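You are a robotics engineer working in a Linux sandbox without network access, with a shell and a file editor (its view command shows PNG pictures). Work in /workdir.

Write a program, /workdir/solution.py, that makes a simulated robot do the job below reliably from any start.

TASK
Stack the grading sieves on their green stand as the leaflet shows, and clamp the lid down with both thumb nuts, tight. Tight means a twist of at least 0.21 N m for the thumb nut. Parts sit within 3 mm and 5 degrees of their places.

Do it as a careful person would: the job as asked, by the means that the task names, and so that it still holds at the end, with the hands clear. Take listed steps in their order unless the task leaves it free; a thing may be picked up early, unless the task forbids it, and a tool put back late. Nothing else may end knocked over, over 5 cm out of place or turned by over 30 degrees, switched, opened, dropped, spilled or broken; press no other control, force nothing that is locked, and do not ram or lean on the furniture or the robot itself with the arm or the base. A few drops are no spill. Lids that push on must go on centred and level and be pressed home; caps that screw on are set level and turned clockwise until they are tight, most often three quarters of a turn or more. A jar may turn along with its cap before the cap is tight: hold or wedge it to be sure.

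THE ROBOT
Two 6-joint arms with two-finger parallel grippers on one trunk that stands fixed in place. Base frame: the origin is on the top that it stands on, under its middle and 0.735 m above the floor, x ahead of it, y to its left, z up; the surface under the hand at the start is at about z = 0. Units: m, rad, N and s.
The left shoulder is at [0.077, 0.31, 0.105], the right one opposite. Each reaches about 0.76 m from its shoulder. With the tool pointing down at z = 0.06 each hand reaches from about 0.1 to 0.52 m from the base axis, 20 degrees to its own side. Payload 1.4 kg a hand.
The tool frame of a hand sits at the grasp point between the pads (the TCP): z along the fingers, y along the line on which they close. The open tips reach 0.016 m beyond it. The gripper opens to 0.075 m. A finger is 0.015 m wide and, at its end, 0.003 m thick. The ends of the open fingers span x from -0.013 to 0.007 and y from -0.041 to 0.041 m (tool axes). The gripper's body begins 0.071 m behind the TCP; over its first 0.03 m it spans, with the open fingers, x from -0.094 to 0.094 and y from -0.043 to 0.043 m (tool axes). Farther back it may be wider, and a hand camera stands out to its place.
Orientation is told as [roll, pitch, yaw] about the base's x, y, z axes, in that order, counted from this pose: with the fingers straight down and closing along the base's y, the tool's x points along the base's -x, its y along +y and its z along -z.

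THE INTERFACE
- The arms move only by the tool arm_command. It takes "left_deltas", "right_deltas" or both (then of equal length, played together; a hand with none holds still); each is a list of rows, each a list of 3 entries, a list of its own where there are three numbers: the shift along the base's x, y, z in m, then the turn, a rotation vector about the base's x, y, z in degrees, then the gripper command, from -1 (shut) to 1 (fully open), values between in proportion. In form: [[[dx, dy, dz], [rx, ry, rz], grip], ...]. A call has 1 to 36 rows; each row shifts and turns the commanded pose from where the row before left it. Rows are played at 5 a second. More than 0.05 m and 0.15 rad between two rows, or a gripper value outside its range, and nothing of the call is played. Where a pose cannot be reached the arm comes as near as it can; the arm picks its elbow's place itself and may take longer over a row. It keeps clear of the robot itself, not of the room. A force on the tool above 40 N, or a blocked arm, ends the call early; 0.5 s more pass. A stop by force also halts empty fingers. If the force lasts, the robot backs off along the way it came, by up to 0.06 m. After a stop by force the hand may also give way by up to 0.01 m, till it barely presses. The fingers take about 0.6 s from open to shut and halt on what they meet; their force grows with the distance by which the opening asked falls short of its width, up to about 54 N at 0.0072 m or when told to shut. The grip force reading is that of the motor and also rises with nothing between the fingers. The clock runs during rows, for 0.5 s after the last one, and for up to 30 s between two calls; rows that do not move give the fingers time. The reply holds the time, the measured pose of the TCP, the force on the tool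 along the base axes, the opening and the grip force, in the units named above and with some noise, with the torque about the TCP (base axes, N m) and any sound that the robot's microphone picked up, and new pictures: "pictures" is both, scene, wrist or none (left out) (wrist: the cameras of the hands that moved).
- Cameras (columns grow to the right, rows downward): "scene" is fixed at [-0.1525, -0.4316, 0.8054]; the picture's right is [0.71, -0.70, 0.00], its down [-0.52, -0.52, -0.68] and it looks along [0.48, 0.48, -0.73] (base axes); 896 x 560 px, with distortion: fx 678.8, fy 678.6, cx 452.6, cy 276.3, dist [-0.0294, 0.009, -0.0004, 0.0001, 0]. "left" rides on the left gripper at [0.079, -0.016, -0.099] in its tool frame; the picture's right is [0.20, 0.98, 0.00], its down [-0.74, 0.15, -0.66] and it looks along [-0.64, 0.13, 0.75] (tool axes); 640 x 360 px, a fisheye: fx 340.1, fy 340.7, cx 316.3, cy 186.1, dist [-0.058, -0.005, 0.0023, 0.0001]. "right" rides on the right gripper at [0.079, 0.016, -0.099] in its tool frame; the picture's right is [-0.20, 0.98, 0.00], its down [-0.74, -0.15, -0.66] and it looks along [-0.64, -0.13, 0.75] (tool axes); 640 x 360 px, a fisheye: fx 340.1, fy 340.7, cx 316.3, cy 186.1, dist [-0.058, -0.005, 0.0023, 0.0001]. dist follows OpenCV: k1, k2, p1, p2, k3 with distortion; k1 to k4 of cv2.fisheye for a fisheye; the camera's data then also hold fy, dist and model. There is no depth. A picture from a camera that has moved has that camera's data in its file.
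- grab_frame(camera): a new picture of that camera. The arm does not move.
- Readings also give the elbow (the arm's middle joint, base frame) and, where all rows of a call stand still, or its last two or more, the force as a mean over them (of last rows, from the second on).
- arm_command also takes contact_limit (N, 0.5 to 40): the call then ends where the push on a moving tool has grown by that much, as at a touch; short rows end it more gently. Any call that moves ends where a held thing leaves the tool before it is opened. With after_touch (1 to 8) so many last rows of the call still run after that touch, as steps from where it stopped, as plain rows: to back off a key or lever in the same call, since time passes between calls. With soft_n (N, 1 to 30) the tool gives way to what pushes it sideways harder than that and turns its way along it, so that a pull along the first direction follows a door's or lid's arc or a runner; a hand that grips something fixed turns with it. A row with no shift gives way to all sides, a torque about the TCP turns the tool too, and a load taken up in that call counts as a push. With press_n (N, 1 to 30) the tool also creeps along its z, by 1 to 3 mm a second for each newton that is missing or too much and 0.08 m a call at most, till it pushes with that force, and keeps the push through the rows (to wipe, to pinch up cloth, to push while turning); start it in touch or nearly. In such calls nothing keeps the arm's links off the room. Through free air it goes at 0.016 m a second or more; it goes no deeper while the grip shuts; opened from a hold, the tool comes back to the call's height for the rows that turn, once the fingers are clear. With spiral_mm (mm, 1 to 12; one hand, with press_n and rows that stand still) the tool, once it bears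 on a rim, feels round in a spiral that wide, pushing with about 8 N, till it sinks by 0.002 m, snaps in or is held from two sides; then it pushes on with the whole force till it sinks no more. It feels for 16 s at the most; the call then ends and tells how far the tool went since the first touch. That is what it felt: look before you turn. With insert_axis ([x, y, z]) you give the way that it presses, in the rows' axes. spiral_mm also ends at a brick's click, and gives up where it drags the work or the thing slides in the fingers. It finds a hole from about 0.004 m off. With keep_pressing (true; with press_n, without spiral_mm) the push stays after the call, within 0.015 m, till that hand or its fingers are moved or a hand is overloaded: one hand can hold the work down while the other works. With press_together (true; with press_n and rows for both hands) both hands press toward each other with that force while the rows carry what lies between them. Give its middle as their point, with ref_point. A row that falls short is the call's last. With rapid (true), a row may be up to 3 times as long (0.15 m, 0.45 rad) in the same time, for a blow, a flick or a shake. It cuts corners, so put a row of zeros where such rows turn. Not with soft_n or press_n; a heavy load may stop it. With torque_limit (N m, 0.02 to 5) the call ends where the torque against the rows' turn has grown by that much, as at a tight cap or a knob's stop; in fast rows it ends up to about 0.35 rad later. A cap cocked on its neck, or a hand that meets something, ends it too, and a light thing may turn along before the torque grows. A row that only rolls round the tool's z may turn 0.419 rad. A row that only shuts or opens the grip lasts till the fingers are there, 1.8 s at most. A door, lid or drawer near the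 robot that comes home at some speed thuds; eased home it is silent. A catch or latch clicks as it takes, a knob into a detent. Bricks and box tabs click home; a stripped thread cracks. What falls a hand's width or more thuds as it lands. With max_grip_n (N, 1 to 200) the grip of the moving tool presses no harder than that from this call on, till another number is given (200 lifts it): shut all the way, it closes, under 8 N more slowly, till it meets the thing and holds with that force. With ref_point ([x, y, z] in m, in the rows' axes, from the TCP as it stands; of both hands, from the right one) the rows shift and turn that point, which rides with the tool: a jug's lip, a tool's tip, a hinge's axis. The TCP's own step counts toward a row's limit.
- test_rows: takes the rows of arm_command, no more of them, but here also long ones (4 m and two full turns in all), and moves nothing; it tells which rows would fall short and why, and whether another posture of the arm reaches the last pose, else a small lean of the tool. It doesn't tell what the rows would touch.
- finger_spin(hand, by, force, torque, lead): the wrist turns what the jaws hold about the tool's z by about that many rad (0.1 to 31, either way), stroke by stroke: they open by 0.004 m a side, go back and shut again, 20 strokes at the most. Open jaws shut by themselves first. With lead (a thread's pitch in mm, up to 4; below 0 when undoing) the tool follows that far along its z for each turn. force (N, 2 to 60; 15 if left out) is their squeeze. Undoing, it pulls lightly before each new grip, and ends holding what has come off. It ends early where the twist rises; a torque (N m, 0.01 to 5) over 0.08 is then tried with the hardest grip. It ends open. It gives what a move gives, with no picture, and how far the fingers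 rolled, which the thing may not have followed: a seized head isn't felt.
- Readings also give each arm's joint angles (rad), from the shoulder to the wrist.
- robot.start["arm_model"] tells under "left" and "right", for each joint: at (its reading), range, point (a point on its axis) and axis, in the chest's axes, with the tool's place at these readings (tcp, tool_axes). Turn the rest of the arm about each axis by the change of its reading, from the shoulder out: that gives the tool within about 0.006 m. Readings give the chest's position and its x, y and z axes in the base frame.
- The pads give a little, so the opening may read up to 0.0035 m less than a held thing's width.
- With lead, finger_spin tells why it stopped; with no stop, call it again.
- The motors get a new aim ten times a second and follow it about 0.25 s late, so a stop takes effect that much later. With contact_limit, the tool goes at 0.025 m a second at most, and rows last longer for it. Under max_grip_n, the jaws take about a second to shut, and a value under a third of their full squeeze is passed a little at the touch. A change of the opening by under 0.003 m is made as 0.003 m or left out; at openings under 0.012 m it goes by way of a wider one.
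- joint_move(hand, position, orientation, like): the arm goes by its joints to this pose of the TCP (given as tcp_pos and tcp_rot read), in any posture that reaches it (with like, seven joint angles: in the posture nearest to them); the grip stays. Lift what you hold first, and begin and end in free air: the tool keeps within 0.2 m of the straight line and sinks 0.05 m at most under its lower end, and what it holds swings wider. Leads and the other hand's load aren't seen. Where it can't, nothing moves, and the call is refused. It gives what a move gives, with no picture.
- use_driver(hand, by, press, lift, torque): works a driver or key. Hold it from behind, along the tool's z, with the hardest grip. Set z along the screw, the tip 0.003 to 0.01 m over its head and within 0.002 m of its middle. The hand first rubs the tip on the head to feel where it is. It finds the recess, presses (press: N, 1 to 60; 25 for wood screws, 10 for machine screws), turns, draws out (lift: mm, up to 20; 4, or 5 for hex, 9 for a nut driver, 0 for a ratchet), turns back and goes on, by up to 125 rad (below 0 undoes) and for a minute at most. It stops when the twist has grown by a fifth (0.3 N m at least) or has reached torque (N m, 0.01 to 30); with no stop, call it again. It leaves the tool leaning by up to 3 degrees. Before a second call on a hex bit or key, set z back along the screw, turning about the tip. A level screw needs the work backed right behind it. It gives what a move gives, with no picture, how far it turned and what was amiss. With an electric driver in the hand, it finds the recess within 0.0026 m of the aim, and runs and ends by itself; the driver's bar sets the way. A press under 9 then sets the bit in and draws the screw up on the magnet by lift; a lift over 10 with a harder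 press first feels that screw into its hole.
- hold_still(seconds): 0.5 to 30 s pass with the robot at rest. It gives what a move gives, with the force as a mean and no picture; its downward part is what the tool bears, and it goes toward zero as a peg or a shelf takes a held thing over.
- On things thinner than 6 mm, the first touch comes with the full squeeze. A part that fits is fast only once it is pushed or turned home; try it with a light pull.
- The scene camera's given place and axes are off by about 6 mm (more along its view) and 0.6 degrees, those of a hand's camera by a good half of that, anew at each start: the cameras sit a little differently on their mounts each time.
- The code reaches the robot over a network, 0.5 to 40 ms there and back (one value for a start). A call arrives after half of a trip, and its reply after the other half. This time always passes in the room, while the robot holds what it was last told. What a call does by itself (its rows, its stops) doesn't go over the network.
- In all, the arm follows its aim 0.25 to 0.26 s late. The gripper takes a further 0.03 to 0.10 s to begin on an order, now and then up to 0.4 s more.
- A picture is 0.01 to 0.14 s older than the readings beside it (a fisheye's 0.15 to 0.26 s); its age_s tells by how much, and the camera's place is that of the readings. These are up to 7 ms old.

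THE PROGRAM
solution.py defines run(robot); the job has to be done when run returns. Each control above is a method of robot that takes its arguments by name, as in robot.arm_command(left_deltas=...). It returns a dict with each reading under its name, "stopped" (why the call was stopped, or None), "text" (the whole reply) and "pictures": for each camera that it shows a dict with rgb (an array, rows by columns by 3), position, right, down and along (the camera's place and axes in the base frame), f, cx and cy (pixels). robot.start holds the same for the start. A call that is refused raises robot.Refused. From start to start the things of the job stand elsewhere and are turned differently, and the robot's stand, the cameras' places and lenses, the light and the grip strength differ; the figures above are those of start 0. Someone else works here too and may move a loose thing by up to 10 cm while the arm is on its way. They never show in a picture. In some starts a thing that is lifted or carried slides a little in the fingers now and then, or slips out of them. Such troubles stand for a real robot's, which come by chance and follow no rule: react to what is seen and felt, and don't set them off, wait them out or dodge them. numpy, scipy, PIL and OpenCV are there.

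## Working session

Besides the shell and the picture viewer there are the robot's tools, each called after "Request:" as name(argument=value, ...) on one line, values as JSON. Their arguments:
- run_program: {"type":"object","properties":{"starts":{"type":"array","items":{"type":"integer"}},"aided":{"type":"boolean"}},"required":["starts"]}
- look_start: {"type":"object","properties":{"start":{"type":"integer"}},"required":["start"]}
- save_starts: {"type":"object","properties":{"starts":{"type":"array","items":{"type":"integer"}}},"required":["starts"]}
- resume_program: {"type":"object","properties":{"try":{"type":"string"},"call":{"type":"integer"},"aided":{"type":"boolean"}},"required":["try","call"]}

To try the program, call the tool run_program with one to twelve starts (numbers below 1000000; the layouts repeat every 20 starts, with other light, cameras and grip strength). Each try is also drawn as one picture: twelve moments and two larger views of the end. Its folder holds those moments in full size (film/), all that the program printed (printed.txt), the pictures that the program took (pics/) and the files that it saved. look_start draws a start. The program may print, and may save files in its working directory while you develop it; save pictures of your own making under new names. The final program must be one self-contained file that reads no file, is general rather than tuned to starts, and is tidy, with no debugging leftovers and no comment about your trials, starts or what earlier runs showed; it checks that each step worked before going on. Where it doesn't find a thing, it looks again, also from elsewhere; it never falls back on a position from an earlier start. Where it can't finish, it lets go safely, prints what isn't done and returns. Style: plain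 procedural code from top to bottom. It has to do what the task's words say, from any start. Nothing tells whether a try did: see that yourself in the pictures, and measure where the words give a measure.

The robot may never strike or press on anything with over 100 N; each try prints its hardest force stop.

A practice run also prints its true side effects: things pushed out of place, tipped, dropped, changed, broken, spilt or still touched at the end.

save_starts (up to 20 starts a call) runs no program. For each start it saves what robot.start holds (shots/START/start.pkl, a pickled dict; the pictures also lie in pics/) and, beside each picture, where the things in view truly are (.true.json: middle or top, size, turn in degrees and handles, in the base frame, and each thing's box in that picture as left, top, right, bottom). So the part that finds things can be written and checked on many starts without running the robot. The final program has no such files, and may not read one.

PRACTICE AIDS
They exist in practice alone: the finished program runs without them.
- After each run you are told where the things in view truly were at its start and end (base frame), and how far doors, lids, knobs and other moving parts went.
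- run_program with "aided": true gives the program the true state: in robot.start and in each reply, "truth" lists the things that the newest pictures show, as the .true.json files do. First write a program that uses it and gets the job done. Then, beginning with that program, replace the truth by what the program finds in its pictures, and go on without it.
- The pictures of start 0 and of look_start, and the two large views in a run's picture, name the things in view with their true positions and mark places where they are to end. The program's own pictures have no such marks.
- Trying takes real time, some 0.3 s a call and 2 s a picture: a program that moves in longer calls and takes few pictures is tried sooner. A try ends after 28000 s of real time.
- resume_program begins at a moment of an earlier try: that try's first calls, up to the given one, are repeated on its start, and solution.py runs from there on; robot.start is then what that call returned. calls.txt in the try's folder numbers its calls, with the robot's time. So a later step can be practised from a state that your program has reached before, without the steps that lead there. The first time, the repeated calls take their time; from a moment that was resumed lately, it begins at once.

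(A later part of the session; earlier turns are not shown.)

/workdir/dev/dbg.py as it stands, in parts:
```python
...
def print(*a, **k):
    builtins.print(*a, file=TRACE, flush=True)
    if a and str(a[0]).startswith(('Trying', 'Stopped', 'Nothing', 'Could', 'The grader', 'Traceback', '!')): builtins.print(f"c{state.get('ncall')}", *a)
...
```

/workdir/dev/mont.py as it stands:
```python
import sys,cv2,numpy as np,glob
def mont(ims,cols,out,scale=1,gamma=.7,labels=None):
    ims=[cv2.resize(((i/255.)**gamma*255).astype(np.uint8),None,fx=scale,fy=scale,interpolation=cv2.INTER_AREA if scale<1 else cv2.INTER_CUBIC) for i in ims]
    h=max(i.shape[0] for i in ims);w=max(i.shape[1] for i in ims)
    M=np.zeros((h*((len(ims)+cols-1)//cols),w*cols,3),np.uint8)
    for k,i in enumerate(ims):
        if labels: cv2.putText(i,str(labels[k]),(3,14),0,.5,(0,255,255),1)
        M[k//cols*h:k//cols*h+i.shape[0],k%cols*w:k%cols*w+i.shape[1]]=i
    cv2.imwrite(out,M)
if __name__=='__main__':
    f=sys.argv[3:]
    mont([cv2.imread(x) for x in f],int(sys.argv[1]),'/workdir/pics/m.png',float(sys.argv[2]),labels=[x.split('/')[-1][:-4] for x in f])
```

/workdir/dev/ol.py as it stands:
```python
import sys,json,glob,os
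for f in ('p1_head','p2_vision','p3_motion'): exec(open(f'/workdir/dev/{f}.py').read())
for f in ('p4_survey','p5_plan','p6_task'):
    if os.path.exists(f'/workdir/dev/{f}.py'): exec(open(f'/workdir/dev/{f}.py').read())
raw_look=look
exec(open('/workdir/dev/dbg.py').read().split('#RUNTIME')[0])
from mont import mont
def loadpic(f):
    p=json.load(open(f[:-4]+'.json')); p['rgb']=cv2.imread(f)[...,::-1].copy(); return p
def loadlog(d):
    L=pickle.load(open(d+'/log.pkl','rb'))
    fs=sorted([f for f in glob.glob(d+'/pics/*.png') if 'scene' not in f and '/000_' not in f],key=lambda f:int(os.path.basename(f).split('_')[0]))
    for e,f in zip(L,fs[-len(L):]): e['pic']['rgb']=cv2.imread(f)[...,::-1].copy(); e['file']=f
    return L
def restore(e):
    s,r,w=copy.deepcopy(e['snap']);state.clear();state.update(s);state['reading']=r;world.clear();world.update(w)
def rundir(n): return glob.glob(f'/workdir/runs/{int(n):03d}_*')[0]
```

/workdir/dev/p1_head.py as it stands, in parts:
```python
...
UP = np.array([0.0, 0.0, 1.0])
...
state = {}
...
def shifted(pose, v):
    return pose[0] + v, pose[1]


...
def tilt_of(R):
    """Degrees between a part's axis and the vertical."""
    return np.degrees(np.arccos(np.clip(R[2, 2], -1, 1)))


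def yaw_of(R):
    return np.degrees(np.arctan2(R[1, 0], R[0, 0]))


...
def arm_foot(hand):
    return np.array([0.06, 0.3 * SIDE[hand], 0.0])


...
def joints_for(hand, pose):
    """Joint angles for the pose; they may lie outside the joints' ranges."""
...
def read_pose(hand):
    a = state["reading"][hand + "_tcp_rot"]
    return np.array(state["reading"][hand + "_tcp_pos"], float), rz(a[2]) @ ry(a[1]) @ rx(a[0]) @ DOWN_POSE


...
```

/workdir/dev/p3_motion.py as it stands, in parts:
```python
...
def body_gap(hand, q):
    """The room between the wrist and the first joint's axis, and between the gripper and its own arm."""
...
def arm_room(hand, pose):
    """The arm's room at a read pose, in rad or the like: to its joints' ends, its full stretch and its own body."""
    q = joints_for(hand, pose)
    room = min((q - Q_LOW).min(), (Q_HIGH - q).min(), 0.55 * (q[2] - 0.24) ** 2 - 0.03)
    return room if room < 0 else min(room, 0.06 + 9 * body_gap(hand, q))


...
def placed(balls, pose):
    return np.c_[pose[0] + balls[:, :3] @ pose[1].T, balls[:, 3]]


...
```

Request:
run_program(starts=[214,324,325,326,327,328,329,330,331,332,333,337])

```text
start 214: the program ran to its end; ended at 784 s after 563 calls; force stops 0; side effects: none; picture: runs/027_start214/film.png
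truly, at the start (base frame, m): catch pan middle [0.281, -0.074, 0.03], turned -90.0 degrees; fine sieve middle [0.366, 0.436, 0.03], turned -30.0 degrees; medium sieve middle [0.266, -0.246, 0.03], turned -107.0 degrees; coarse sieve middle [0.281, 0.266, 0.03], turned -90.0 degrees; clamp lid middle [0.441, -0.109, 0.03], turned -78.0 degrees; thumb nut middle [0.366, 0.333, 0.018], turned 51.0 degrees; thumb nut middle [0.497, 0.266, 0.018], turned 80.0 degrees; sieve stand middle [0.391, 0.096, 0.101], turned -90.0 degrees; sieve work board middle [0.351, 0.096, 0.005], turned -90.0 degrees; sieve leaflet middle [0.616, -0.024, 0.133], turned -90.0 degrees
truly, at the end (base frame, m): catch pan middle [0.392, 0.096, 0.048], turned -72.0 degrees; fine sieve middle [0.393, 0.097, 0.082], turned -103.0 degrees; medium sieve middle [0.392, 0.097, 0.116], turned -15.0 degrees; coarse sieve middle [0.391, 0.097, 0.15], turned -152.0 degrees; clamp lid middle [0.391, 0.097, 0.183], turned -91.0 degrees; thumb nut middle [0.391, 0.166, 0.189], turned 27.0 degrees; thumb nut middle [0.391, 0.026, 0.189], turned 48.0 degrees
c164 Trying again: the left arm did not get there (stopped in row 6 (left hand): the held thing left the tool; the commanded pose is now the measured one).
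c303 Trying again: the left arm did not get there (stopped in row 5 (left hand): the held thing left the tool; the commanded pose is now the measured one).
c465 The grader is stacked and both nuts are tight.
c465 ! calls 465 looks 94 real 823 s

start 324: the program ran to its end; ended at 717 s after 480 calls; force stops 0; side effects: none; picture: runs/027_start324/film.png
truly, at the start (base frame, m): catch pan middle [0.231, 0.026, 0.03], turned -90.0 degrees; fine sieve middle [0.324, 0.563, 0.03], turned 55.0 degrees; medium sieve middle [0.257, -0.203, 0.03], turned 117.0 degrees; coarse sieve middle [0.231, 0.366, 0.03], turned -90.0 degrees; clamp lid middle [0.391, -0.009, 0.03], turned -78.0 degrees; thumb nut middle [0.439, 0.486, 0.018], turned 94.0 degrees; thumb nut middle [0.384, 0.324, 0.018], turned -34.0 degrees; sieve work board middle [0.301, 0.196, 0.005], turned -90.0 degrees; sieve stand middle [0.341, 0.196, 0.101], turned -90.0 degrees; sieve leaflet middle [0.57, 0.048, 0.133], turned -90.0 degrees
truly, at the end (base frame, m): catch pan middle [0.342, 0.195, 0.048], turned -63.0 degrees; fine sieve middle [0.342, 0.196, 0.082], turned -26.0 degrees; medium sieve middle [0.342, 0.196, 0.116], turned 166.0 degrees; coarse sieve middle [0.341, 0.196, 0.15], turned -117.0 degrees; clamp lid middle [0.341, 0.196, 0.183], turned -90.0 degrees; thumb nut middle [0.342, 0.266, 0.189], turned 24.0 degrees; thumb nut middle [0.341, 0.126, 0.189], turned -57.0 degrees; sieve work board middle [0.301, 0.196, 0.005], turned -90.0 degrees; sieve stand middle [0.341, 0.196, 0.101], turned -90.0 degrees
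c398 The grader is stacked and both nuts are tight.
c398 ! calls 398 looks 78 real 753 s

start 325: the program ran to its end; ended at 885 s after 582 calls; force stops 1, the hardest at 44 N; side effects: none; picture: runs/027_start325/film.png
truly, at the start (base frame, m): catch pan middle [0.231, -0.024, 0.03], turned -90.0 degrees; fine sieve middle [0.387, 0.463, 0.03], turned -170.0 degrees; medium sieve middle [0.21, -0.208, 0.03], turned 111.0 degrees; coarse sieve middle [0.231, 0.316, 0.03], turned -90.0 degrees; clamp lid middle [0.391, -0.059, 0.03], turned -78.0 degrees; thumb nut middle [0.342, 0.347, 0.018], turned -168.0 degrees; thumb nut middle [0.435, 0.198, 0.018], turned 103.0 degrees; sieve stand middle [0.341, 0.146, 0.101], turned -90.0 degrees; sieve work board middle [0.301, 0.146, 0.005], turned -90.0 degrees; sieve leaflet middle [0.574, 0.03, 0.133], turned -91.0 degrees
truly, at the end (base frame, m): catch pan middle [0.342, 0.146, 0.048], turned -52.0 degrees; fine sieve middle [0.342, 0.147, 0.082], turned 128.0 degrees; medium sieve middle [0.341, 0.147, 0.116], turned 95.0 degrees; coarse sieve middle [0.341, 0.147, 0.15], turned -162.0 degrees; clamp lid middle [0.341, 0.147, 0.183], turned -90.0 degrees; thumb nut middle [0.341, 0.216, 0.189], turned 169.0 degrees; thumb nut middle [0.341, 0.076, 0.189], turned 152.0 degrees; sieve work board middle [0.301, 0.146, 0.005], turned -90.0 degrees; sieve stand middle [0.341, 0.146, 0.101], turned -90.0 degrees
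c152 Trying again: the left arm did not get there (stopped in row 6 (left hand): the held thing left the tool; the commanded pose is now the measured one).
c172 Trying again: the left arm did not get there (stopped in row 8 (left hand): the held thing left the tool; the commanded pose is now the measured one).
c219 Trying again: no hand can take the first nut as it lies.
c247 Trying again: the left arm did not get there (stopped in row 2 (left hand): the force on the tool passed its limit at 44 N (the readings are from after the stop) (hand on the robot's body); the commanded pose is now the measured one).
c414 Trying again: the left arm did not get there (stopped in row 6 (left hand): the held thing left the tool; the commanded pose is now the measured one).
c483 The grader is stacked and both nuts are tight.
c483 ! calls 483 looks 95 real 880 s

start 326: the program ran to its end; ended at 766 s after 531 calls; force stops 0; side effects: none; picture: runs/027_start326/film.png
truly, at the start (base frame, m): catch pan middle [0.287, -0.092, 0.03], turned 74.0 degrees; fine sieve middle [0.341, 0.42, 0.03], turned 40.0 degrees; medium sieve middle [0.287, -0.261, 0.03], turned 64.0 degrees; coarse sieve middle [0.324, 0.253, 0.03], turned -89.0 degrees; clamp lid middle [0.441, -0.109, 0.03], turned -78.0 degrees; thumb nut middle [0.453, 0.373, 0.018], turned 72.0 degrees; thumb nut middle [0.556, 0.266, 0.009], turned 62.0 degrees; sieve leaflet middle [0.625, -0.032, 0.133], turned -91.0 degrees; sieve work board middle [0.351, 0.096, 0.005], turned -90.0 degrees; sieve stand middle [0.391, 0.096, 0.101], turned -90.0 degrees
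truly, at the end (base frame, m): catch pan middle [0.392, 0.096, 0.048], turned 112.0 degrees; fine sieve middle [0.392, 0.095, 0.082], turned -22.0 degrees; medium sieve middle [0.391, 0.095, 0.116], turned 166.0 degrees; coarse sieve middle [0.391, 0.095, 0.15], turned -73.0 degrees; clamp lid middle [0.391, 0.096, 0.183], turned -89.0 degrees; thumb nut middle [0.391, 0.026, 0.189], turned -26.0 degrees; thumb nut middle [0.391, 0.166, 0.189], turned 69.0 degrees
c8 Trying again: the pan is not where it was.
c165 Trying again: the hand met something on its way to the lid.
c446 The grader is stacked and both nuts are tight.
c446 ! calls 446 looks 83 real 766 s

start 327: the program ran to its end; ended at 788 s after 548 calls; force stops 0; side effects: none; picture: runs/027_start327/film.png
truly, at the start (base frame, m): catch pan middle [0.305, -0.083, 0.03], turned 88.0 degrees; fine sieve middle [0.382, 0.432, 0.03], turned 178.0 degrees; medium sieve middle [0.262, -0.253, 0.03], turned 156.0 degrees; coarse sieve middle [0.317, 0.292, 0.03], turned -65.0 degrees; clamp lid middle [0.441, -0.109, 0.03], turned -78.0 degrees; thumb nut middle [0.294, 0.121, 0.018], turned -29.0 degrees; thumb nut middle [0.509, 0.239, 0.013], turned 118.0 degrees; sieve stand middle [0.391, 0.096, 0.101], turned -90.0 degrees; sieve work board middle [0.351, 0.096, 0.005], turned -90.0 degrees; sieve leaflet middle [0.621, -0.008, 0.133], turned -89.0 degrees
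truly, at the end (base frame, m): catch pan middle [0.392, 0.096, 0.048], turned 106.0 degrees; fine sieve middle [0.393, 0.095, 0.082], turned 115.0 degrees; medium sieve middle [0.393, 0.096, 0.116], turned -112.0 degrees; coarse sieve middle [0.392, 0.096, 0.15], turned -118.0 degrees; clamp lid middle [0.391, 0.096, 0.183], turned -91.0 degrees; thumb nut middle [0.391, 0.026, 0.189], turned -145.0 degrees; thumb nut middle [0.391, 0.166, 0.189], turned 67.0 degrees
c462 The grader is stacked and both nuts are tight.
c462 ! calls 462 looks 84 real 796 s

start 328: the program ran to its end; ended at 693 s after 481 calls; force stops 0; side effects: none; picture: runs/027_start328/film.png
truly, at the start (base frame, m): catch pan middle [0.236, -0.057, 0.03], turned -76.0 degrees; fine sieve middle [0.338, 0.513, 0.03], turned -154.0 degrees; medium sieve middle [0.298, -0.253, 0.03], turned 52.0 degrees; coarse sieve middle [0.231, 0.316, 0.03], turned -90.0 degrees; clamp lid middle [0.391, -0.059, 0.03], turned -78.0 degrees; thumb nut middle [0.429, 0.375, 0.018], turned -8.0 degrees; thumb nut middle [0.495, 0.291, 0.009], turned -93.0 degrees; sieve work board middle [0.301, 0.146, 0.005], turned -90.0 degrees; sieve stand middle [0.341, 0.146, 0.101], turned -90.0 degrees; sieve leaflet middle [0.569, 0.046, 0.133], turned -89.0 degrees
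truly, at the end (base frame, m): catch pan middle [0.342, 0.146, 0.048], turned -44.0 degrees; fine sieve middle [0.343, 0.146, 0.082], turned 133.0 degrees; medium sieve middle [0.343, 0.146, 0.116], turned 101.0 degrees; coarse sieve middle [0.342, 0.145, 0.15], turned -153.0 degrees; clamp lid middle [0.342, 0.145, 0.183], turned -90.0 degrees; thumb nut middle [0.341, 0.076, 0.189], turned -101.0 degrees; thumb nut middle [0.341, 0.216, 0.189], turned -43.0 degrees; sieve work board middle [0.301, 0.146, 0.005], turned -90.0 degrees; sieve stand middle [0.341, 0.146, 0.101], turned -90.0 degrees
c398 The grader is stacked and both nuts are tight.
c398 ! calls 398 looks 81 real 697 s

start 329: the program ran to its end; ended at 853 s after 587 calls; force stops 0; side effects: none; picture: runs/027_start329/film.png
truly, at the start (base frame, m): catch pan middle [0.245, -0.137, 0.03], turned 170.0 degrees; fine sieve middle [0.256, 0.41, 0.03], turned -31.0 degrees; medium sieve middle [0.269, -0.329, 0.03], turned 86.0 degrees; coarse sieve middle [0.274, 0.208, 0.03], turned 2.0 degrees; clamp lid middle [0.391, -0.159, 0.03], turned -78.0 degrees; thumb nut middle [0.412, 0.297, 0.018], turned 96.0 degrees; thumb nut middle [0.459, 0.231, 0.013], turned -23.0 degrees; sieve stand middle [0.341, 0.046, 0.101], turned -90.0 degrees; sieve leaflet middle [0.566, -0.074, 0.133], turned -90.0 degrees; sieve work board middle [0.301, 0.046, 0.005], turned -90.0 degrees
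truly, at the end (base frame, m): catch pan middle [0.342, 0.046, 0.048], turned -117.0 degrees; fine sieve middle [0.343, 0.046, 0.082], turned -94.0 degrees; medium sieve middle [0.342, 0.046, 0.116], turned -141.0 degrees; coarse sieve middle [0.341, 0.046, 0.15], turned 22.0 degrees; clamp lid middle [0.341, 0.045, 0.183], turned -90.0 degrees; thumb nut middle [0.341, -0.024, 0.189], turned -19.0 degrees; thumb nut middle [0.341, 0.116, 0.189], turned -128.0 degrees
c495 The grader is stacked and both nuts are tight.
c495 ! calls 495 looks 91 real 825 s

start 330: the program ran to its end; ended at 733 s after 490 calls; force stops 0; side effects: none; picture: runs/027_start330/film.png
truly, at the start (base frame, m): catch pan middle [0.281, -0.074, 0.03], turned -90.0 degrees; fine sieve middle [0.413, 0.415, 0.03], turned -88.0 degrees; medium sieve middle [0.286, -0.203, 0.03], turned -74.0 degrees; coarse sieve middle [0.281, 0.266, 0.03], turned -90.0 degrees; clamp lid middle [0.441, -0.109, 0.03], turned -78.0 degrees; thumb nut middle [0.405, 0.308, 0.018], turned 83.0 degrees; thumb nut middle [0.41, 0.217, 0.018], turned -13.0 degrees; sieve stand middle [0.391, 0.096, 0.101], turned -90.0 degrees; sieve work board middle [0.351, 0.096, 0.005], turned -90.0 degrees; sieve leaflet middle [0.617, -0.04, 0.133], turned -90.0 degrees
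truly, at the end (base frame, m): catch pan middle [0.392, 0.096, 0.048], turned -61.0 degrees; fine sieve middle [0.393, 0.096, 0.082], turned -140.0 degrees; medium sieve middle [0.392, 0.097, 0.116], turned -45.0 degrees; coarse sieve middle [0.391, 0.096, 0.15], turned -153.0 degrees; clamp lid middle [0.391, 0.096, 0.183], turned -90.0 degrees; thumb nut middle [0.391, 0.026, 0.189], turned -37.0 degrees; thumb nut middle [0.391, 0.166, 0.189], turned 82.0 degrees
c407 The grader is stacked and both nuts are tight.
c407 ! calls 407 looks 82 real 735 s

start 331: the program ran to its end; ended at 693 s after 470 calls; force stops 0; side effects: none; picture: runs/027_start331/film.png
truly, at the start (base frame, m): catch pan middle [0.244, -0.027, 0.03], turned 85.0 degrees; fine sieve middle [0.443, 0.373, 0.03], turned -96.0 degrees; medium sieve middle [0.263, -0.223, 0.03], turned -174.0 degrees; coarse sieve middle [0.231, 0.316, 0.03], turned -90.0 degrees; clamp lid middle [0.391, -0.059, 0.03], turned -78.0 degrees; thumb nut middle [0.313, 0.306, 0.018], turned -169.0 degrees; thumb nut middle [0.386, 0.28, 0.018], turned -5.0 degrees; sieve stand middle [0.341, 0.146, 0.101], turned -90.0 degrees; sieve work board middle [0.301, 0.146, 0.005], turned -90.0 degrees; sieve leaflet middle [0.573, 0.044, 0.133], turned -90.0 degrees
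truly, at the end (base frame, m): catch pan middle [0.342, 0.146, 0.048], turned 124.0 degrees; fine sieve middle [0.343, 0.145, 0.082], turned -147.0 degrees; medium sieve middle [0.343, 0.145, 0.116], turned -115.0 degrees; coarse sieve middle [0.342, 0.146, 0.15], turned -152.0 degrees; clamp lid middle [0.342, 0.146, 0.183], turned -90.0 degrees; thumb nut middle [0.341, 0.076, 0.189], turned -178.0 degrees; thumb nut middle [0.341, 0.216, 0.189], turned 16.0 degrees; sieve work board middle [0.301, 0.146, 0.005], turned -90.0 degrees; sieve stand middle [0.341, 0.146, 0.101], turned -90.0 degrees
c9 Trying again: the pan is not where it was.
c390 The grader is stacked and both nuts are tight.
c390 ! calls 390 looks 78 real 689 s

start 332: the program ran to its end; ended at 734 s after 506 calls; force stops 0; side effects: none; picture: runs/027_start332/film.png
truly, at the start (base frame, m): catch pan middle [0.231, 0.026, 0.03], turned -90.0 degrees; fine sieve middle [0.404, 0.519, 0.03], turned 138.0 degrees; medium sieve middle [0.269, -0.202, 0.03], turned -63.0 degrees; coarse sieve middle [0.229, 0.466, 0.03], turned 75.0 degrees; clamp lid middle [0.391, -0.009, 0.03], turned -78.0 degrees; thumb nut middle [0.358, 0.394, 0.018], turned 2.0 degrees; thumb nut middle [0.461, 0.355, 0.01], turned 28.0 degrees; sieve work board middle [0.301, 0.196, 0.005], turned -90.0 degrees; sieve stand middle [0.341, 0.196, 0.101], turned -90.0 degrees; sieve leaflet middle [0.573, 0.075, 0.133], turned -91.0 degrees
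truly, at the end (base frame, m): catch pan middle [0.342, 0.196, 0.048], turned -63.0 degrees; fine sieve middle [0.342, 0.196, 0.082], turned 19.0 degrees; medium sieve middle [0.341, 0.197, 0.116], turned -15.0 degrees; coarse sieve middle [0.341, 0.196, 0.15], turned -26.0 degrees; clamp lid middle [0.341, 0.196, 0.183], turned -90.0 degrees; thumb nut middle [0.341, 0.126, 0.189], turned -108.0 degrees; thumb nut middle [0.341, 0.266, 0.189], turned 78.0 degrees; sieve work board middle [0.301, 0.196, 0.005], turned -90.0 degrees; sieve stand middle [0.341, 0.196, 0.101], turned -90.0 degrees
c52 Trying again: the fine is not where it was.
c109 Trying again: the hand met something on its way to the medium.
c420 The grader is stacked and both nuts are tight.
c420 ! calls 420 looks 83 real 737 s

start 333: the program ran to its end; ended at 682 s after 457 calls; force stops 0; side effects: none; picture: runs/027_start333/film.png
truly, at the start (base frame, m): catch pan middle [0.281, 0.026, 0.03], turned -90.0 degrees; fine sieve middle [0.41, 0.505, 0.03], turned 101.0 degrees; medium sieve middle [0.289, -0.17, 0.03], turned -122.0 degrees; coarse sieve middle [0.347, 0.354, 0.03], turned -88.0 degrees; clamp lid middle [0.441, -0.009, 0.03], turned -78.0 degrees; thumb nut middle [0.294, 0.124, 0.018], turned -121.0 degrees; thumb nut middle [0.518, 0.359, 0.015], turned -91.0 degrees; sieve work board middle [0.351, 0.196, 0.005], turned -90.0 degrees; sieve stand middle [0.391, 0.196, 0.101], turned -90.0 degrees; sieve leaflet middle [0.62, -0.002, 0.133], turned -89.0 degrees
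truly, at the end (base frame, m): catch pan middle [0.392, 0.195, 0.048], turned -70.0 degrees; fine sieve middle [0.392, 0.195, 0.082], turned 19.0 degrees; medium sieve middle [0.392, 0.196, 0.116], turned -84.0 degrees; coarse sieve middle [0.391, 0.196, 0.15], turned -83.0 degrees; clamp lid middle [0.391, 0.196, 0.183], turned -90.0 degrees; thumb nut middle [0.391, 0.126, 0.191], turned 85.0 degrees; thumb nut middle [0.718, 0.233, 0.015], turned 104.0 degrees; sieve work board middle [0.351, 0.196, 0.005], turned -90.0 degrees; sieve stand middle [0.391, 0.196, 0.101], turned -90.0 degrees
c292 Trying again: the left arm did not get there (stopped in row 6 (left hand): the held thing left the tool; the commanded pose is now the measured one).
c297 Trying again: no hand can take the second nut as it lies.
c301 Trying again: no hand can take the second nut as it lies.
c303 Trying again: no hand can take the second nut as it lies.
c311 Trying again: no hand can take the second nut as it lies.
c313 Trying again: no hand can take the second nut as it lies.
c317 Trying again: no hand can take the second nut as it lies.
c325 Trying again: no hand can take the second nut as it lies.
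c327 Trying again: no hand can take the second nut as it lies.
c336 Trying again: no hand can take the second nut as it lies.
c346 Trying again: no hand can take the second nut as it lies.
c348 Trying again: no hand can take the second nut as it lies.
c358 Stopped because no hand can take the second nut as it lies. Not done: clamp the lid with both nuts.
c358 ! calls 358 looks 85 real 575 s

start 337: the program ran to its end; ended at 941 s after 682 calls; force stops 0; side effects: none; picture: runs/027_start337/film.png
truly, at the start (base frame, m): catch pan middle [0.231, -0.124, 0.03], turned -90.0 degrees; fine sieve middle [0.358, 0.394, 0.03], turned -84.0 degrees; medium sieve middle [0.296, -0.264, 0.03], turned -90.0 degrees; coarse sieve middle [0.264, 0.227, 0.03], turned -122.0 degrees; clamp lid middle [0.391, -0.159, 0.03], turned -78.0 degrees; thumb nut middle [0.461, 0.245, 0.01], turned 48.0 degrees; thumb nut middle [0.441, 0.152, 0.018], turned 93.0 degrees; sieve stand middle [0.341, 0.046, 0.101], turned -90.0 degrees; sieve leaflet middle [0.572, -0.084, 0.133], turned -91.0 degrees; sieve work board middle [0.301, 0.046, 0.005], turned -90.0 degrees
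truly, at the end (base frame, m): catch pan middle [0.342, 0.047, 0.048], turned -134.0 degrees; fine sieve middle [0.343, 0.046, 0.082], turned -146.0 degrees; medium sieve middle [0.342, 0.047, 0.116], turned 25.0 degrees; coarse sieve middle [0.341, 0.046, 0.15], turned -173.0 degrees; clamp lid middle [0.341, 0.045, 0.183], turned -90.0 degrees; thumb nut middle [0.341, 0.116, 0.189], turned 29.0 degrees; thumb nut middle [0.341, -0.024, 0.189], turned 87.0 degrees
c13 Trying again: the pan is not where it was.
c153 Trying again: the pan does not go into its place.
c573 The grader is stacked and both nuts are tight.
c573 ! calls 573 looks 107 real 941 s
```

```bash
cd /workdir && awk '/>> start_nut/{f=1} f{print} /run_down/{if(f) exit}' runs/027_start325/trace.txt | cut -c1-250 | sed 's/board:[^|]*|/|/' | head -60
```

```text
>> start_nut c216 t350.1 first nut
>> find c216 t350.1 first nut
>> study_nut c216 t350.1 first nut
>> look_at c216 t350.1
   look48 c219 l ok d [2.1 3.1 0.5] [0.5 0.  0.6] sd [0.1 0.2 0.1] board:51/0.84 plate:37/0.57 seat:10/0.90 rods:40/0.93 tips:5/1.00 pan:12/1.00 fine:24/0.83 medium:25/0.88 coarse:27/0.96 lid:33/0.91
   nut 3 0.78 75 [431.7 186.9   8.4]<yaw 0 tilt 3>
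   plan first nut {rating: 0.10, hand: left, grip: [-1.4  1.6 22.2]<yaw -50 tilt 154>, axes: <yaw -0 tilt 154>, rod: -1, last: -80.32}
   relay first nut {rating: -1}
Trying again: no hand can take the first nut as it lies.
>> recover c219 t359.8
>> start_nut c219 t359.8 first nut
>> find c219 t359.8 first nut
>> look_at c219 t359.8
   look49 c222 l ok d [-0.3 -1.3  0.8] [-0.3 -0.1 -0.2] sd [0.3 0.2 0.1] board:69/0.96 plate:54/0.61 seat:20/0.85 rods:40/0.97 tips:9/1.00 pan:36/0.83 fine:57/0.89 medium:50/0.86 coarse:34/0.85 lid:39/0.92
   nut 1 0.76 69 [431.  186.5   8.8]<yaw -0 tilt 1>
>> study_nut c222 t371.1 first nut
>> look_at c222 t371.1
   look50 c224 l ok d [ 4.4 -1.1  1.5] [-0.2 -0.   0.3] sd [0.2 0.3 0.2] board:75/0.99 plate:80/0.47 seat:17/0.53 rods:22/0.95 pan:33/0.82 fine:39/0.69 medium:25/0.72 coarse:8/0.62 lid:12/0.67
   nut 1 0.81 89 [431.4 186.9   8.7]<yaw 0 tilt 1>
   plan first nut {rating: 0.33, hand: left, grip: [-1.4  1.6 22.2]<yaw -50 tilt 154>, axes: <yaw -20 tilt 154>, rod: -1, last: -90.32}
   relay first nut {rating: 0.95, hand: left, grip: [ 1.3  4.8 21. ]<yaw -105 tilt 135>, pose: [237.8 236.2   9. ]<yaw 115 tilt 0>}
>> pick c224 t379.5 first nut
   look51 c226 l ok d [ 0.7 -0.1  0.5] [ 0.1 -0.5 -0. ] sd [0.2 0.2 0.1] | first nut [430.7 187.5 
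   look52 c229 l ok d [ 0.7 -0.2 -0. ] [-0.  -0.1 -0. ] sd [0.2 0.2 0.2] | first nut [431.2 187.9   9.2] tilt 0.7
   look53 c236 l ok d [-0.4 -0.7 -0.3] [-0.1  0.1 -0.1] sd [0.2 0.2 0.1] | first nut [430.1 186.3  
>> put_down c236 t397.2 left
   look54 c239 l ok d [ 0.6  1.3 -0.5] [-0.3  0.2 -0.1] sd [0.3 0.3 0.1] | first nut [234.7 238.8 
   STOP arm_command stopped in row 2 (left hand): the force on the tool passed its limit at 44 N (the readings are from after the stop) (hand on the robot's body); the commanded pose is now the measured one
Trying again: the left arm did not get there (stopped in row 2 (left hand): the force on the tool passed its limit at 44 N (the readings are from after the stop) (hand on the robot's body); the commanded pose is now the measured one).
>> recover c247 t416.6
>> put_down c248 t417.9 left
   look55 c250 l ok d [-0.4  0.4 -0. ] [ 0.4 -0.1 -0.1] sd [0.2 0.2 0.2] | first nut [213.3 160.3 
     lower c266 p [202.3 154.5  29.5] lag [5.8 3.5 5. ] [ 0.5 -1.7  2.4] F [-1.0, -0.3, 4.8] T [0.03, 0.18, 0.01] open 0.0288 50.3
        h/miss/sag 12.1/2.6/0.3 9.8/2.1/-0.5 6.8/0.8/-0.5 4.1/1.0/0.1 3.8/1.0/0.4 3.5/0.7/0.7 3.8/0.8/0.3 3.9/1.1/0.1 4.6/1.3/-0.6 4.2/0.6/-0.2 3.8/1.3/0.3 3.3/1.3/0.8 2.0/1.4/-1.0 0.2/1.0/-2.1 0.0/0.5/-5.0
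>> start_nut c268 t439.6 first nut
>> find c268 t439.6 first nut
>> study_nut c268 t439.6 first nut
>> look_at c268 t439.6
   look56 c270 l ok d [-0.5 -0.  -0.5] [ 0.1 -0.2 -0.2] sd [0.3 0.4 0.3] board:91/0.91 plate:53/0.70 seat:20/0.80 rods:38/1.00 pan:36/0.92 fine:59/0.90 medium:27/0.96
   nut 4 0.90 88 [206.5 157.2   8.3]<yaw -0 tilt 4>
   plan first nut {rating: 0.84, hand: left, grip: [-3.3  0.6 21.8]<yaw -10 tilt 146>, axes: <yaw 5 tilt 146>, rod: -1, last: -90.32}
>> pick c270 t443.1 first nut
   look57 c272 l ok d [ 0.  -0.5  0. ] [-0.1 -0.  -0.1] sd [0.3 0.3 0.2] | first nut [207.1 157.1   8.2] tilt 3.3
   look58 c278 l ok d [ 0.4  0.7 -0.3] [0.1 0.  0.1] sd [0.4 0.3 0.2] | first nut [206.7 157.1   8.3] tilt 2.8
   look59 c287 l ok d [-0.1 -0.  -0.3] [-0.  0. -0.] sd [0.3 0.3 0.2] | first nut [211.  162.6  64.9] tilt 0.4
   look60 c289 l ok d [-2.  -0.9  1.4] [-0.1 -0.2 -0.1] sd [0.3 0.2 0.2] | first nut [340.7  66.7 219.1] tilt 1.7
>> insert c289 t471.3 left
   look61 c293 l ok d [ 0.3  0.8 -0.4] [0.  0.  0.1] sd [0.2 0.1 0.2] | first nut [338.1  66.7 204.6] tilt 0.5
   offset [0. 0.] 0.00
     lower c302 p [333.6  65.2 209.1] lag [5.6 5.4 3.8] [ 0.5 -2.3  2.3] F [1.4, -2.5, 3.7] T [0.36, 0.14, 0.07] open 0.0286 50.8
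        h/miss/sag 17.3/1.6/2.0 13.9/0.9/2.5 11.4/1.2/2.0 10.5/0.6/-0.2 6.4/0.3/1.8 3.4/0.5/1.9 0.3/0.4/1.9 0.2/0.6/-1.0 -0.1/0.6/-3.8
   look62 c303 l ok d [ 0.9 -0.1  0.3] [ 0.   0.1 -0.1] sd [0.2 0.1 0.1] | first nut [336.8  65.7 187.4] tilt 1.1
   look63 c306 l ok d [-0.8 -1.1 -0.4] [ 0.4 -0.3 -0.1] sd [0.1 0.4 0.2] | first nut [336.9  66.  187.5] tilt 0.0
>> run_down c306 t490.6 -1
```

```bash
cd /workdir && awk '/>> insert/{f=1} f{print} />> stack.*fine/{if(f) exit}' runs/027_start337/trace.txt | cut -c1-230 | sed 's/ d \[.*board:/ board:/' | grep -v "^     lower" | head -70
```

```text
>> insert c30 t78.6 right
   look9 c34 r ok board:51/0.92 plate:55/0.65 seat:20/1.00 rods:32/1.00 pan:89/0.83 | pan [335.8  47.6  43.7] tilt 0.4
   offset [0. 0.] 0.00
        h/miss/sag 16.2/1.6/3.3 12.0/1.1/4.5 10.5/0.5/3.0 7.1/0.2/3.4 4.6/0.5/2.9 4.3/0.4/0.2 3.8/0.5/-2.3
   look10 c42 r ok board:49/0.96 plate:58/0.53 seat:20/1.00 rods:26/0.92 pan:89/0.84 | pan [336.1  48.9  31.3] tilt 0.8
   look11 c46 r ok board:51/0.92 plate:55/0.65 seat:20/0.95 rods:30/1.00 pan:89/0.78 | pan [335.9  47.2  42.4] tilt 0.5
   offset [2.2 0. ] 2.50
        h/miss/sag 15.6/2.3/7.1 14.2/0.9/5.9 12.7/2.5/4.5 10.2/1.0/4.0 7.8/0.5/4.1 7.6/0.6/4.3 7.6/0.6/4.3 7.7/0.3/4.3 7.3/0.2/1.7 7.1/0.4/-1.0 6.4/0.3/-3.3
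   look12 c58 r ok board:48/0.96 plate:56/0.59 seat:20/0.95 rods:28/0.93 pan:89/0.79 | pan [338.8  49.4  34.3] tilt 0.7
   look13 c62 r ok board:51/0.92 plate:55/0.65 seat:20/1.00 rods:31/1.00 pan:89/0.76 | pan [336.1  48.2  43.3] tilt 0.4
   offset [1.1 0. ] 0.50
        h/miss/sag 17.0/0.5/7.0 16.7/1.7/4.4 14.9/1.1/3.5 11.8/0.5/3.4 9.3/0.8/3.2 7.9/0.7/3.2 5.3/1.5/5.6 5.2/1.4/5.6 5.4/1.3/5.5 5.3/1.3/5.5 5.7/1.1/5.2 5.3/1.2/5.5 4.8/1.3/3.0 4.5/1.1/0.2 4.3/0.9/-2.5
   look14 c78 r ok board:47/0.94 plate:58/0.66 seat:20/0.95 rods:28/1.00 pan:89/0.80 | pan [336.2  48.8  32. ] tilt 0.1
   look15 c82 r ok board:52/0.90 plate:53/0.64 seat:20/0.95 rods:32/0.97 pan:89/0.80 | pan [336.2  49.9  45.6] tilt 0.1
   offset [3.3 0. ] 2.10
        h/miss/sag 19.1/1.5/4.5 17.8/0.3/2.8 13.9/0.4/3.8 11.1/0.2/3.6 9.4/0.5/2.3 7.7/0.2/2.5 7.5/0.3/-0.3 7.2/0.4/-3.0
   look16 c91 r ok board:49/0.94 plate:56/0.59 seat:20/0.90 rods:28/0.96 pan:89/0.80 | pan [338.6  51.   34.6] tilt 0.4
   look17 c95 r ok board:51/0.92 plate:55/0.62 seat:20/1.00 rods:32/1.00 pan:89/0.80 | pan [336.6  46.8  42.4] tilt 0.6
   offset [-1.1  0. ] -0.40
        h/miss/sag 16.2/2.4/6.9 12.8/0.9/7.4 9.6/0.7/7.8 9.0/0.2/6.6 8.6/0.4/4.0 6.6/1.2/3.0 5.1/1.5/1.6 4.3/1.3/-0.6
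   look18 c104 r ok board:49/0.96 plate:59/0.58 seat:20/0.95 rods:28/0.96 pan:89/0.85 | pan [336.2  48.9  31.4] tilt 0.9
   look19 c108 r ok board:52/0.90 plate:55/0.64 seat:20/0.85 rods:32/0.97 pan:89/0.73 | pan [335.4  48.8  43.8] tilt 0.5
   offset [2.2 1.1] 2.10
        h/miss/sag 17.1/2.1/6.3 17.3/2.8/3.6 14.4/0.9/3.5 11.0/0.9/3.9 9.2/0.4/2.8 7.7/0.3/2.9 7.5/0.4/0.1 7.2/0.5/-2.6
   look20 c117 r ok board:49/0.96 plate:56/0.64 seat:20/0.95 rods:28/1.00 pan:88/0.80 | pan [335.4  50.2  34.9] tilt 0.3
   look21 c121 r ok board:52/0.90 plate:53/0.64 seat:20/1.00 rods:32/0.94 pan:88/0.82 | pan [333.8  49.3  43.7] tilt 0.4
   offset [-2.2  0. ] -0.40
        h/miss/sag 17.4/2.9/7.3 14.2/0.5/7.6 12.4/1.0/6.5 9.6/0.2/6.4 9.0/0.7/5.1 8.1/0.2/4.8 7.6/2.7/2.6 7.7/4.2/-0.3 7.5/4.8/-3.1
   look22 c131 r ok board:50/0.96 plate:56/0.59 seat:20/0.95 rods:28/1.00 pan:88/0.80 | pan [339.1  50.2  34.7] tilt 1.8
   look23 c134 r ok board:53/0.91 plate:52/0.67 seat:20/1.00 rods:32/0.97 pan:87/0.79 | pan [335.8  46.8  44.5] tilt 0.6
   offset [-3.3  0. ] -2.50
        h/miss/sag 15.1/1.8/5.5 11.7/0.5/5.9 8.7/0.2/6.0 8.4/0.5/3.4 8.0/0.7/0.8 7.3/0.7/-1.4
   look24 c141 r ok board:50/0.96 plate:56/0.55 seat:20/0.90 rods:28/0.89 pan:87/0.80 | pan [334.5  47.   34.3] tilt 0.7
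   look25 c145 r ok board:52/0.92 plate:53/0.62 seat:20/1.00 rods:31/0.90 pan:87/0.78 | pan [333.9  48.8  43.6] tilt 0.9
   offset [-2.2  1.1] -2.50
        h/miss/sag 16.3/3.9/4.3 11.4/0.7/6.4 8.3/0.6/6.6 8.0/0.5/6.4 7.2/0.3/4.2 6.5/1.0/2.0 5.8/1.1/-0.2
   look26 c153 r ok board:48/0.96 plate:59/0.59 seat:20/0.95 rods:28/1.00 pan:87/0.75 | pan [333.1  48.1  32.7] tilt 0.5
Trying again: the pan does not go into its place.
>> recover c153 t199.2
>> put_down c154 t201.1 right
   look27 c156 r ok board:71/0.87 plate:37/0.81 rods:44/0.75 tips:24/1.00 pan:87/0.69 | pan [203.  -14.5  68.8] tilt 0.7
        h/miss/sag 9.3/1.6/2.7 6.9/0.2/2.0 5.9/0.1/1.0 3.1/0.6/0.8 3.3/3.8/-2.4 3.3/3.8/-5.4
>> stack c165 t216.0 pan
>> find c165 t216.0 pan
   plan pan {rating: 1.11, hand: right, grip: [-36.1 -33.2  36.8]<yaw 130 tilt 150>, axes: <yaw 80 tilt 150>}
>> pick c165 t216.0 pan
   look28 c167 r ok board:76/0.87 plate:55/0.98 seat:25/1.00 rods:40/0.97 tips:18/1.00 pan:103/0.85 | pan [214.   -7.3   8.5] tilt 0.9
   look29 c170 r ok board:63/0.92 plate:64/0.89 seat:25/1.00 rods:39/0.97 tips:2/1.00 pan:114/0.86 | pan [213.5  -6.9   8.2] tilt 0.6
   look30 c175 r ok board:48/0.58 plate:58/0.97 seat:26/1.00 rods:40/0.97 tips:21/1.00 pan:88/0.88 | pan [210.8 -10.   65. ] tilt 0.0
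   look31 c178 r ok board:74/0.84 plate:60/0.67 seat:25/0.92 rods:40/0.78 pan:88/0.84 | pan [226.5  45.2  56.7] tilt 1.4
   look32 c180 r ok board:66/0.95 plate:48/0.92 seat:20/0.85 rods:38/0.89 pan:88/0.84 | pan [330.6  44.5  58.3] tilt 1.3
>> insert c180 t240.9 right
   look33 c184 r ok board:65/0.80 plate:51/0.80 seat:20/0.80 rods:32/0.84 pan:88/0.80 | pan [334.9  47.2  43.3] tilt 0.4
   offset [0. 0.] 0.00
        h/miss/sag 15.5/0.8/1.2 12.1/0.8/1.6 11.0/1.5/-0.2 5.8/0.6/2.0 5.9/0.6/1.9 5.7/0.6/2.1 6.1/0.7/1.6 6.0/1.0/1.7 6.0/0.8/1.7 5.9/0.8/1.8 5.7/0.8/2.0 5.8/0.8/1.9 5.5/0.9/-0.8 4.7/0.9/-3.0 3.2/1.7/-4.5 -0.0/1.7/-4.3 -0.0/1.5/-
   look34 c202 r ok board:57/0.91 plate:57/0.68 seat:20/0.45 rods:28/0.89 pan:88/0.86 | pan [335.2  48.7  27.5] tilt 0.6
   look35 c206 r ok board:75/0.89 plate:41/0.88 seat:13/0.92 rods:38/0.92 pan:106/0.92 | pan [336.2  48.7  27.3] tilt 0.6
>> stack c206 t267.1 fine
```

```bash
cd /workdir/dev && cat > t31.py <<'E'
exec(open('/workdir/dev/ol.py').read())
L=loadlog('/workdir/runs/027_start325'); e=L[54]; restore(e); print(e['file'])
hand='left'; pose=read_pose(hand); print('read',pose[0],np.round(state['reading']['left_joint angles'] if 'left_joint angles' in state['reading'] else 0,2))
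for dz in (0,-.02,-.04,-.05,-.06):
    p=shifted(pose,UP*dz); q=joints_for(hand,p); own=placed(state['gripper'][hand],p)
    print(dz,np.round(q,2),'gap %.3f room %.2f'%(body_gap(hand,q),arm_room(hand,p)),'cam',np.round(own[-5],3),'foot dist %.3f'%np.linalg.norm((own[-5,:3]-arm_foot(hand))[:2]), 'yaw',round(yaw_of(-p[1])),'tilt',round(tilt_of(-p[1])))
E
python3 t31.py; ls ../runs/027_start325/film; grep -n "STOP" -B1 ../runs/027_start325/trace.txt | cut -c1-150 | tail -12; sed -n '285,300p' ../runs/027_start325/calls.txt
```

```text
/workdir/runs/027_start325/pics/334_left.png
read [0.232  0.2399 0.0973] [ 0.69 -0.87  0.    2.56  0.86  2.13  0.74]
0 [-0.69 -0.87  2.56  0.86  0.56  0.74] gap 0.028 room 0.31 cam [0.102 0.196 0.112 0.02 ] foot dist 0.112 yaw 15 tilt 45
-0.02 [-0.69 -0.88  2.64  0.79  0.56  0.74] gap 0.028 room 0.31 cam [0.102 0.196 0.092 0.02 ] foot dist 0.112 yaw 15 tilt 45
-0.04 [-0.69 -0.88  2.72  0.71  0.56  0.74] gap 0.019 room 0.23 cam [0.102 0.196 0.072 0.02 ] foot dist 0.112 yaw 15 tilt 45
-0.05 [-0.69 -0.88  2.76  0.67  0.56  0.74] gap 0.016 room 0.20 cam [0.102 0.196 0.062 0.02 ] foot dist 0.112 yaw 15 tilt 45
-0.06 [-0.69 -0.87  2.8   0.62  0.56  0.74] gap 0.014 room 0.18 cam [0.102 0.196 0.052 0.02 ] foot dist 0.112 yaw 15 tilt 45
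00_0s.png
01_36s.png
02_75s.png
03_103s.png
04_155s.png
05_230s.png
06_298s.png
07_405s.png
08_558s.png
09_658s.png
10_775s.png
11_885s.png
91-   look34 c151 l ok d [-0.6 -0.4 -0.3] [ 0.   0.1 -0. ] sd [0.2 0.3 0.2] board:26/0.96 plate:38/0.92 seat:11/0.82 rods:35/0.91 pan:20/0.65 fine:28/
92:   STOP arm_command stopped in row 6 (left hand): the held thing left the tool; the commanded pose is now the measured one
--
105-   look38 c171 l ok d [-0.6 -0.4 -0.4] [ 0.   0.1 -0.1] sd [0.5 0.6 0.3] board:38/1.00 plate:13/1.00 lid:191/0.89 | lid [401.5 -82.3  61.7] tilt 1
106:   STOP arm_command stopped in row 8 (left hand): the held thing left the tool; the commanded pose is now the measured one
--
156-   look54 c239 l ok d [ 0.6  1.3 -0.5] [-0.3  0.2 -0.1] sd [0.3 0.3 0.1] board:63/0.86 plate:86/0.87 seat:20/0.90 rods:60/0.98 tips:16/1.00 pan:36
157:   STOP arm_command stopped in row 2 (left hand): the force on the tool passed its limit at 44 N (the readings are from after the stop) (hand on t
--
233-   look89 c411 l ok d [-1.2 -0.4 -0.2] [ 0.1 -0.2 -0. ] sd [0.3 0.2 0.2] board:25/1.00 rods:4/0.50 tips:1/1.00 medium:8/0.25 coarse:14/0.21 lid:17
234:   STOP arm_command stopped in row 6 (left hand): the held thing left the tool; the commanded pose is now the measured one
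285 389.2 s hold_still
286 389.2 s grab_frame
287 390.8 s arm_command
288 391.7 s arm_command
289 392.6 s arm_command
290 393.6 s arm_command
291 394.5 s arm_command
292 396.2 s arm_command
293 397.2 s hold_still
294 397.2 s grab_frame
295 405.2 s arm_command
296 407.6 s arm_command
297 408.6 s hold_still
298 408.6 s grab_frame
299 410.2 s arm_command
300 411.1 s arm_command
```

```bash
cd /workdir && awk '/held thing left/{f=1} f{print}' runs/027_start333/trace.txt | cut -c1-200 | sed 's/ d \[.*board:/ board:/' | head -34
```

```text
   STOP arm_command stopped in row 6 (left hand): the held thing left the tool; the commanded pose is now the measured one
Trying again: the left arm did not get there (stopped in row 6 (left hand): the held thing left the tool; the commanded pose is now the measured one).
>> recover c292 t491.5
>> run_down c294 t493.4 -1
>> start_nut c294 t493.4 second nut
>> find c294 t493.4 second nut
>> look_at c294 t493.4
   look67 c297 l ok board:58/0.98 plate:51/0.88 seat:20/0.75 rods:40/0.95 tips:17/0.76 pan:36/0.78 fine:60/0.67 medium:55/0.84 coarse:33/0.82 lid:110/
   nut 90 0.71 56 [719.8 238.3  13.7]<yaw 2 tilt 90>
>> study_nut c297 t498.1 second nut
>> look_at c297 t498.1
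   plan second nut {rating: -8.65, hand: left, grip: [-4.2  0.7 21.4]<yaw -10 tilt 140>, axes: <yaw 41 tilt 140>, rod: 1, last: -58.89}
   relay second nut {rating: -1}
Trying again: no hand can take the second nut as it lies.
>> recover c297 t498.1
>> run_down c298 t499.9 -1
>> start_nut c298 t499.9 second nut
>> find c298 t499.9 second nut
>> look_at c298 t499.9
>> look_at c298 t499.9
>> look_at c298 t499.9
   look68 c301 l ok board:60/1.00 plate:58/0.86 seat:20/0.90 rods:40/0.82 tips:18/0.72 pan:36/0.78 fine:60/0.77 medium:50/0.86 coarse:33/0.76 lid:108/
   nut 88 0.71 34 [723.7 235.2  13.3]<yaw 34 tilt 88>
>> study_nut c301 t503.3 second nut
>> look_at c301 t503.3
   plan second nut {rating: -7.33, hand: left, grip: [-2.7  3.3 21.4]<yaw -50 tilt 140>, axes: <yaw 41 tilt 140>, rod: 1, last: -58.89}
   relay second nut {rating: -1}
Trying again: no hand can take the second nut as it lies.
>> recover c301 t503.3
>> run_down c301 t503.3 -1
>> start_nut c301 t503.3 second nut
>> find c301 t503.3 second nut
>> look_at c301 t503.3
>> look_at c301 t503.3
```

View /workdir/runs/027_start333/film.png

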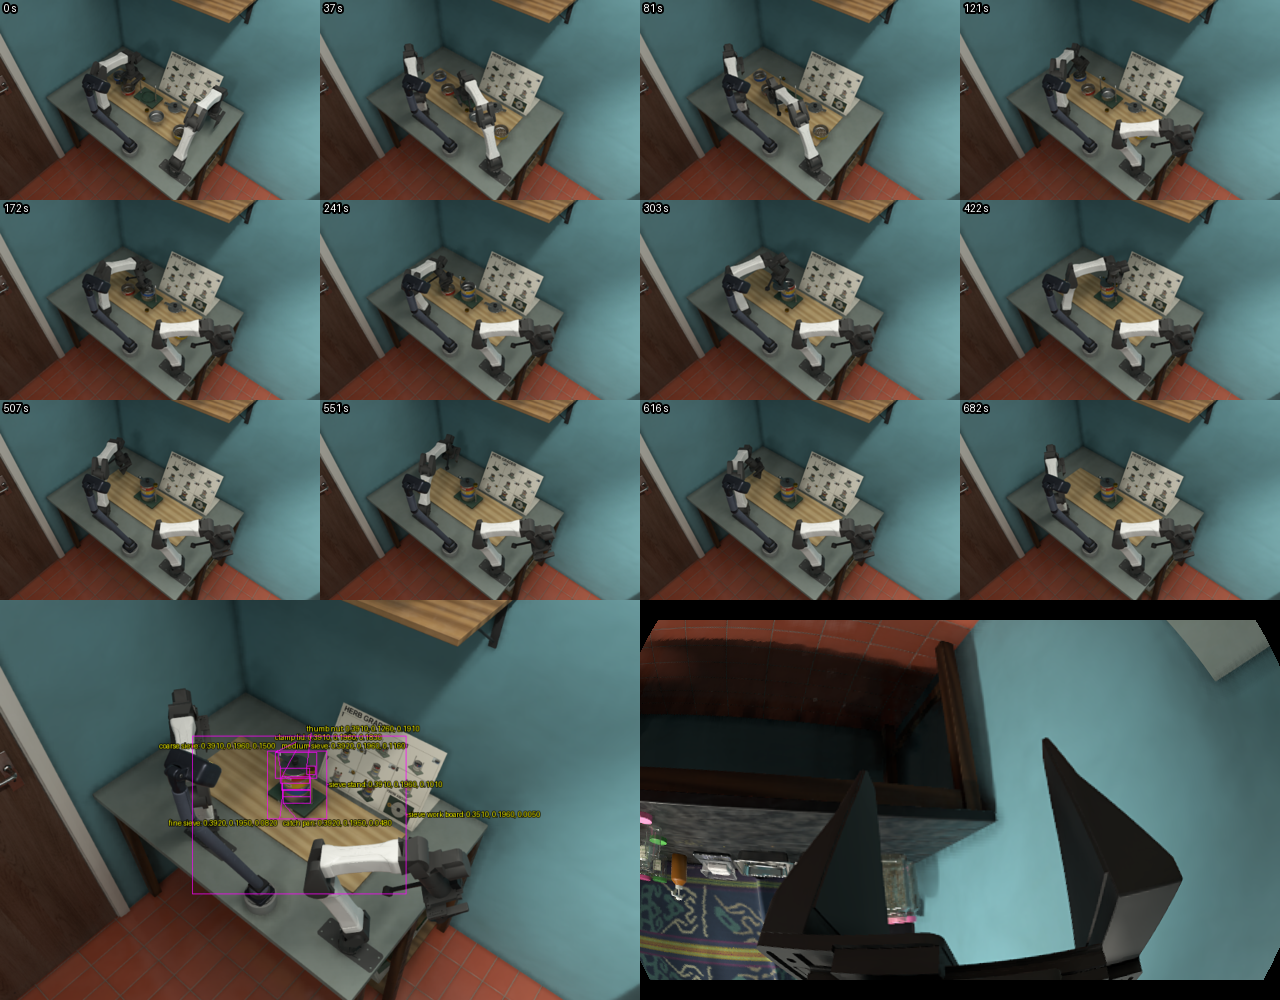

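```bash
cd /workdir/runs && python3 ../dev/mont.py 2 0.8 027_start333/look065.jpg 027_start333/look067.jpg 027_start333/look068.jpg 027_start325/look054.jpg 027_start325/film/07_405s.png
```

```text
(no output)
```

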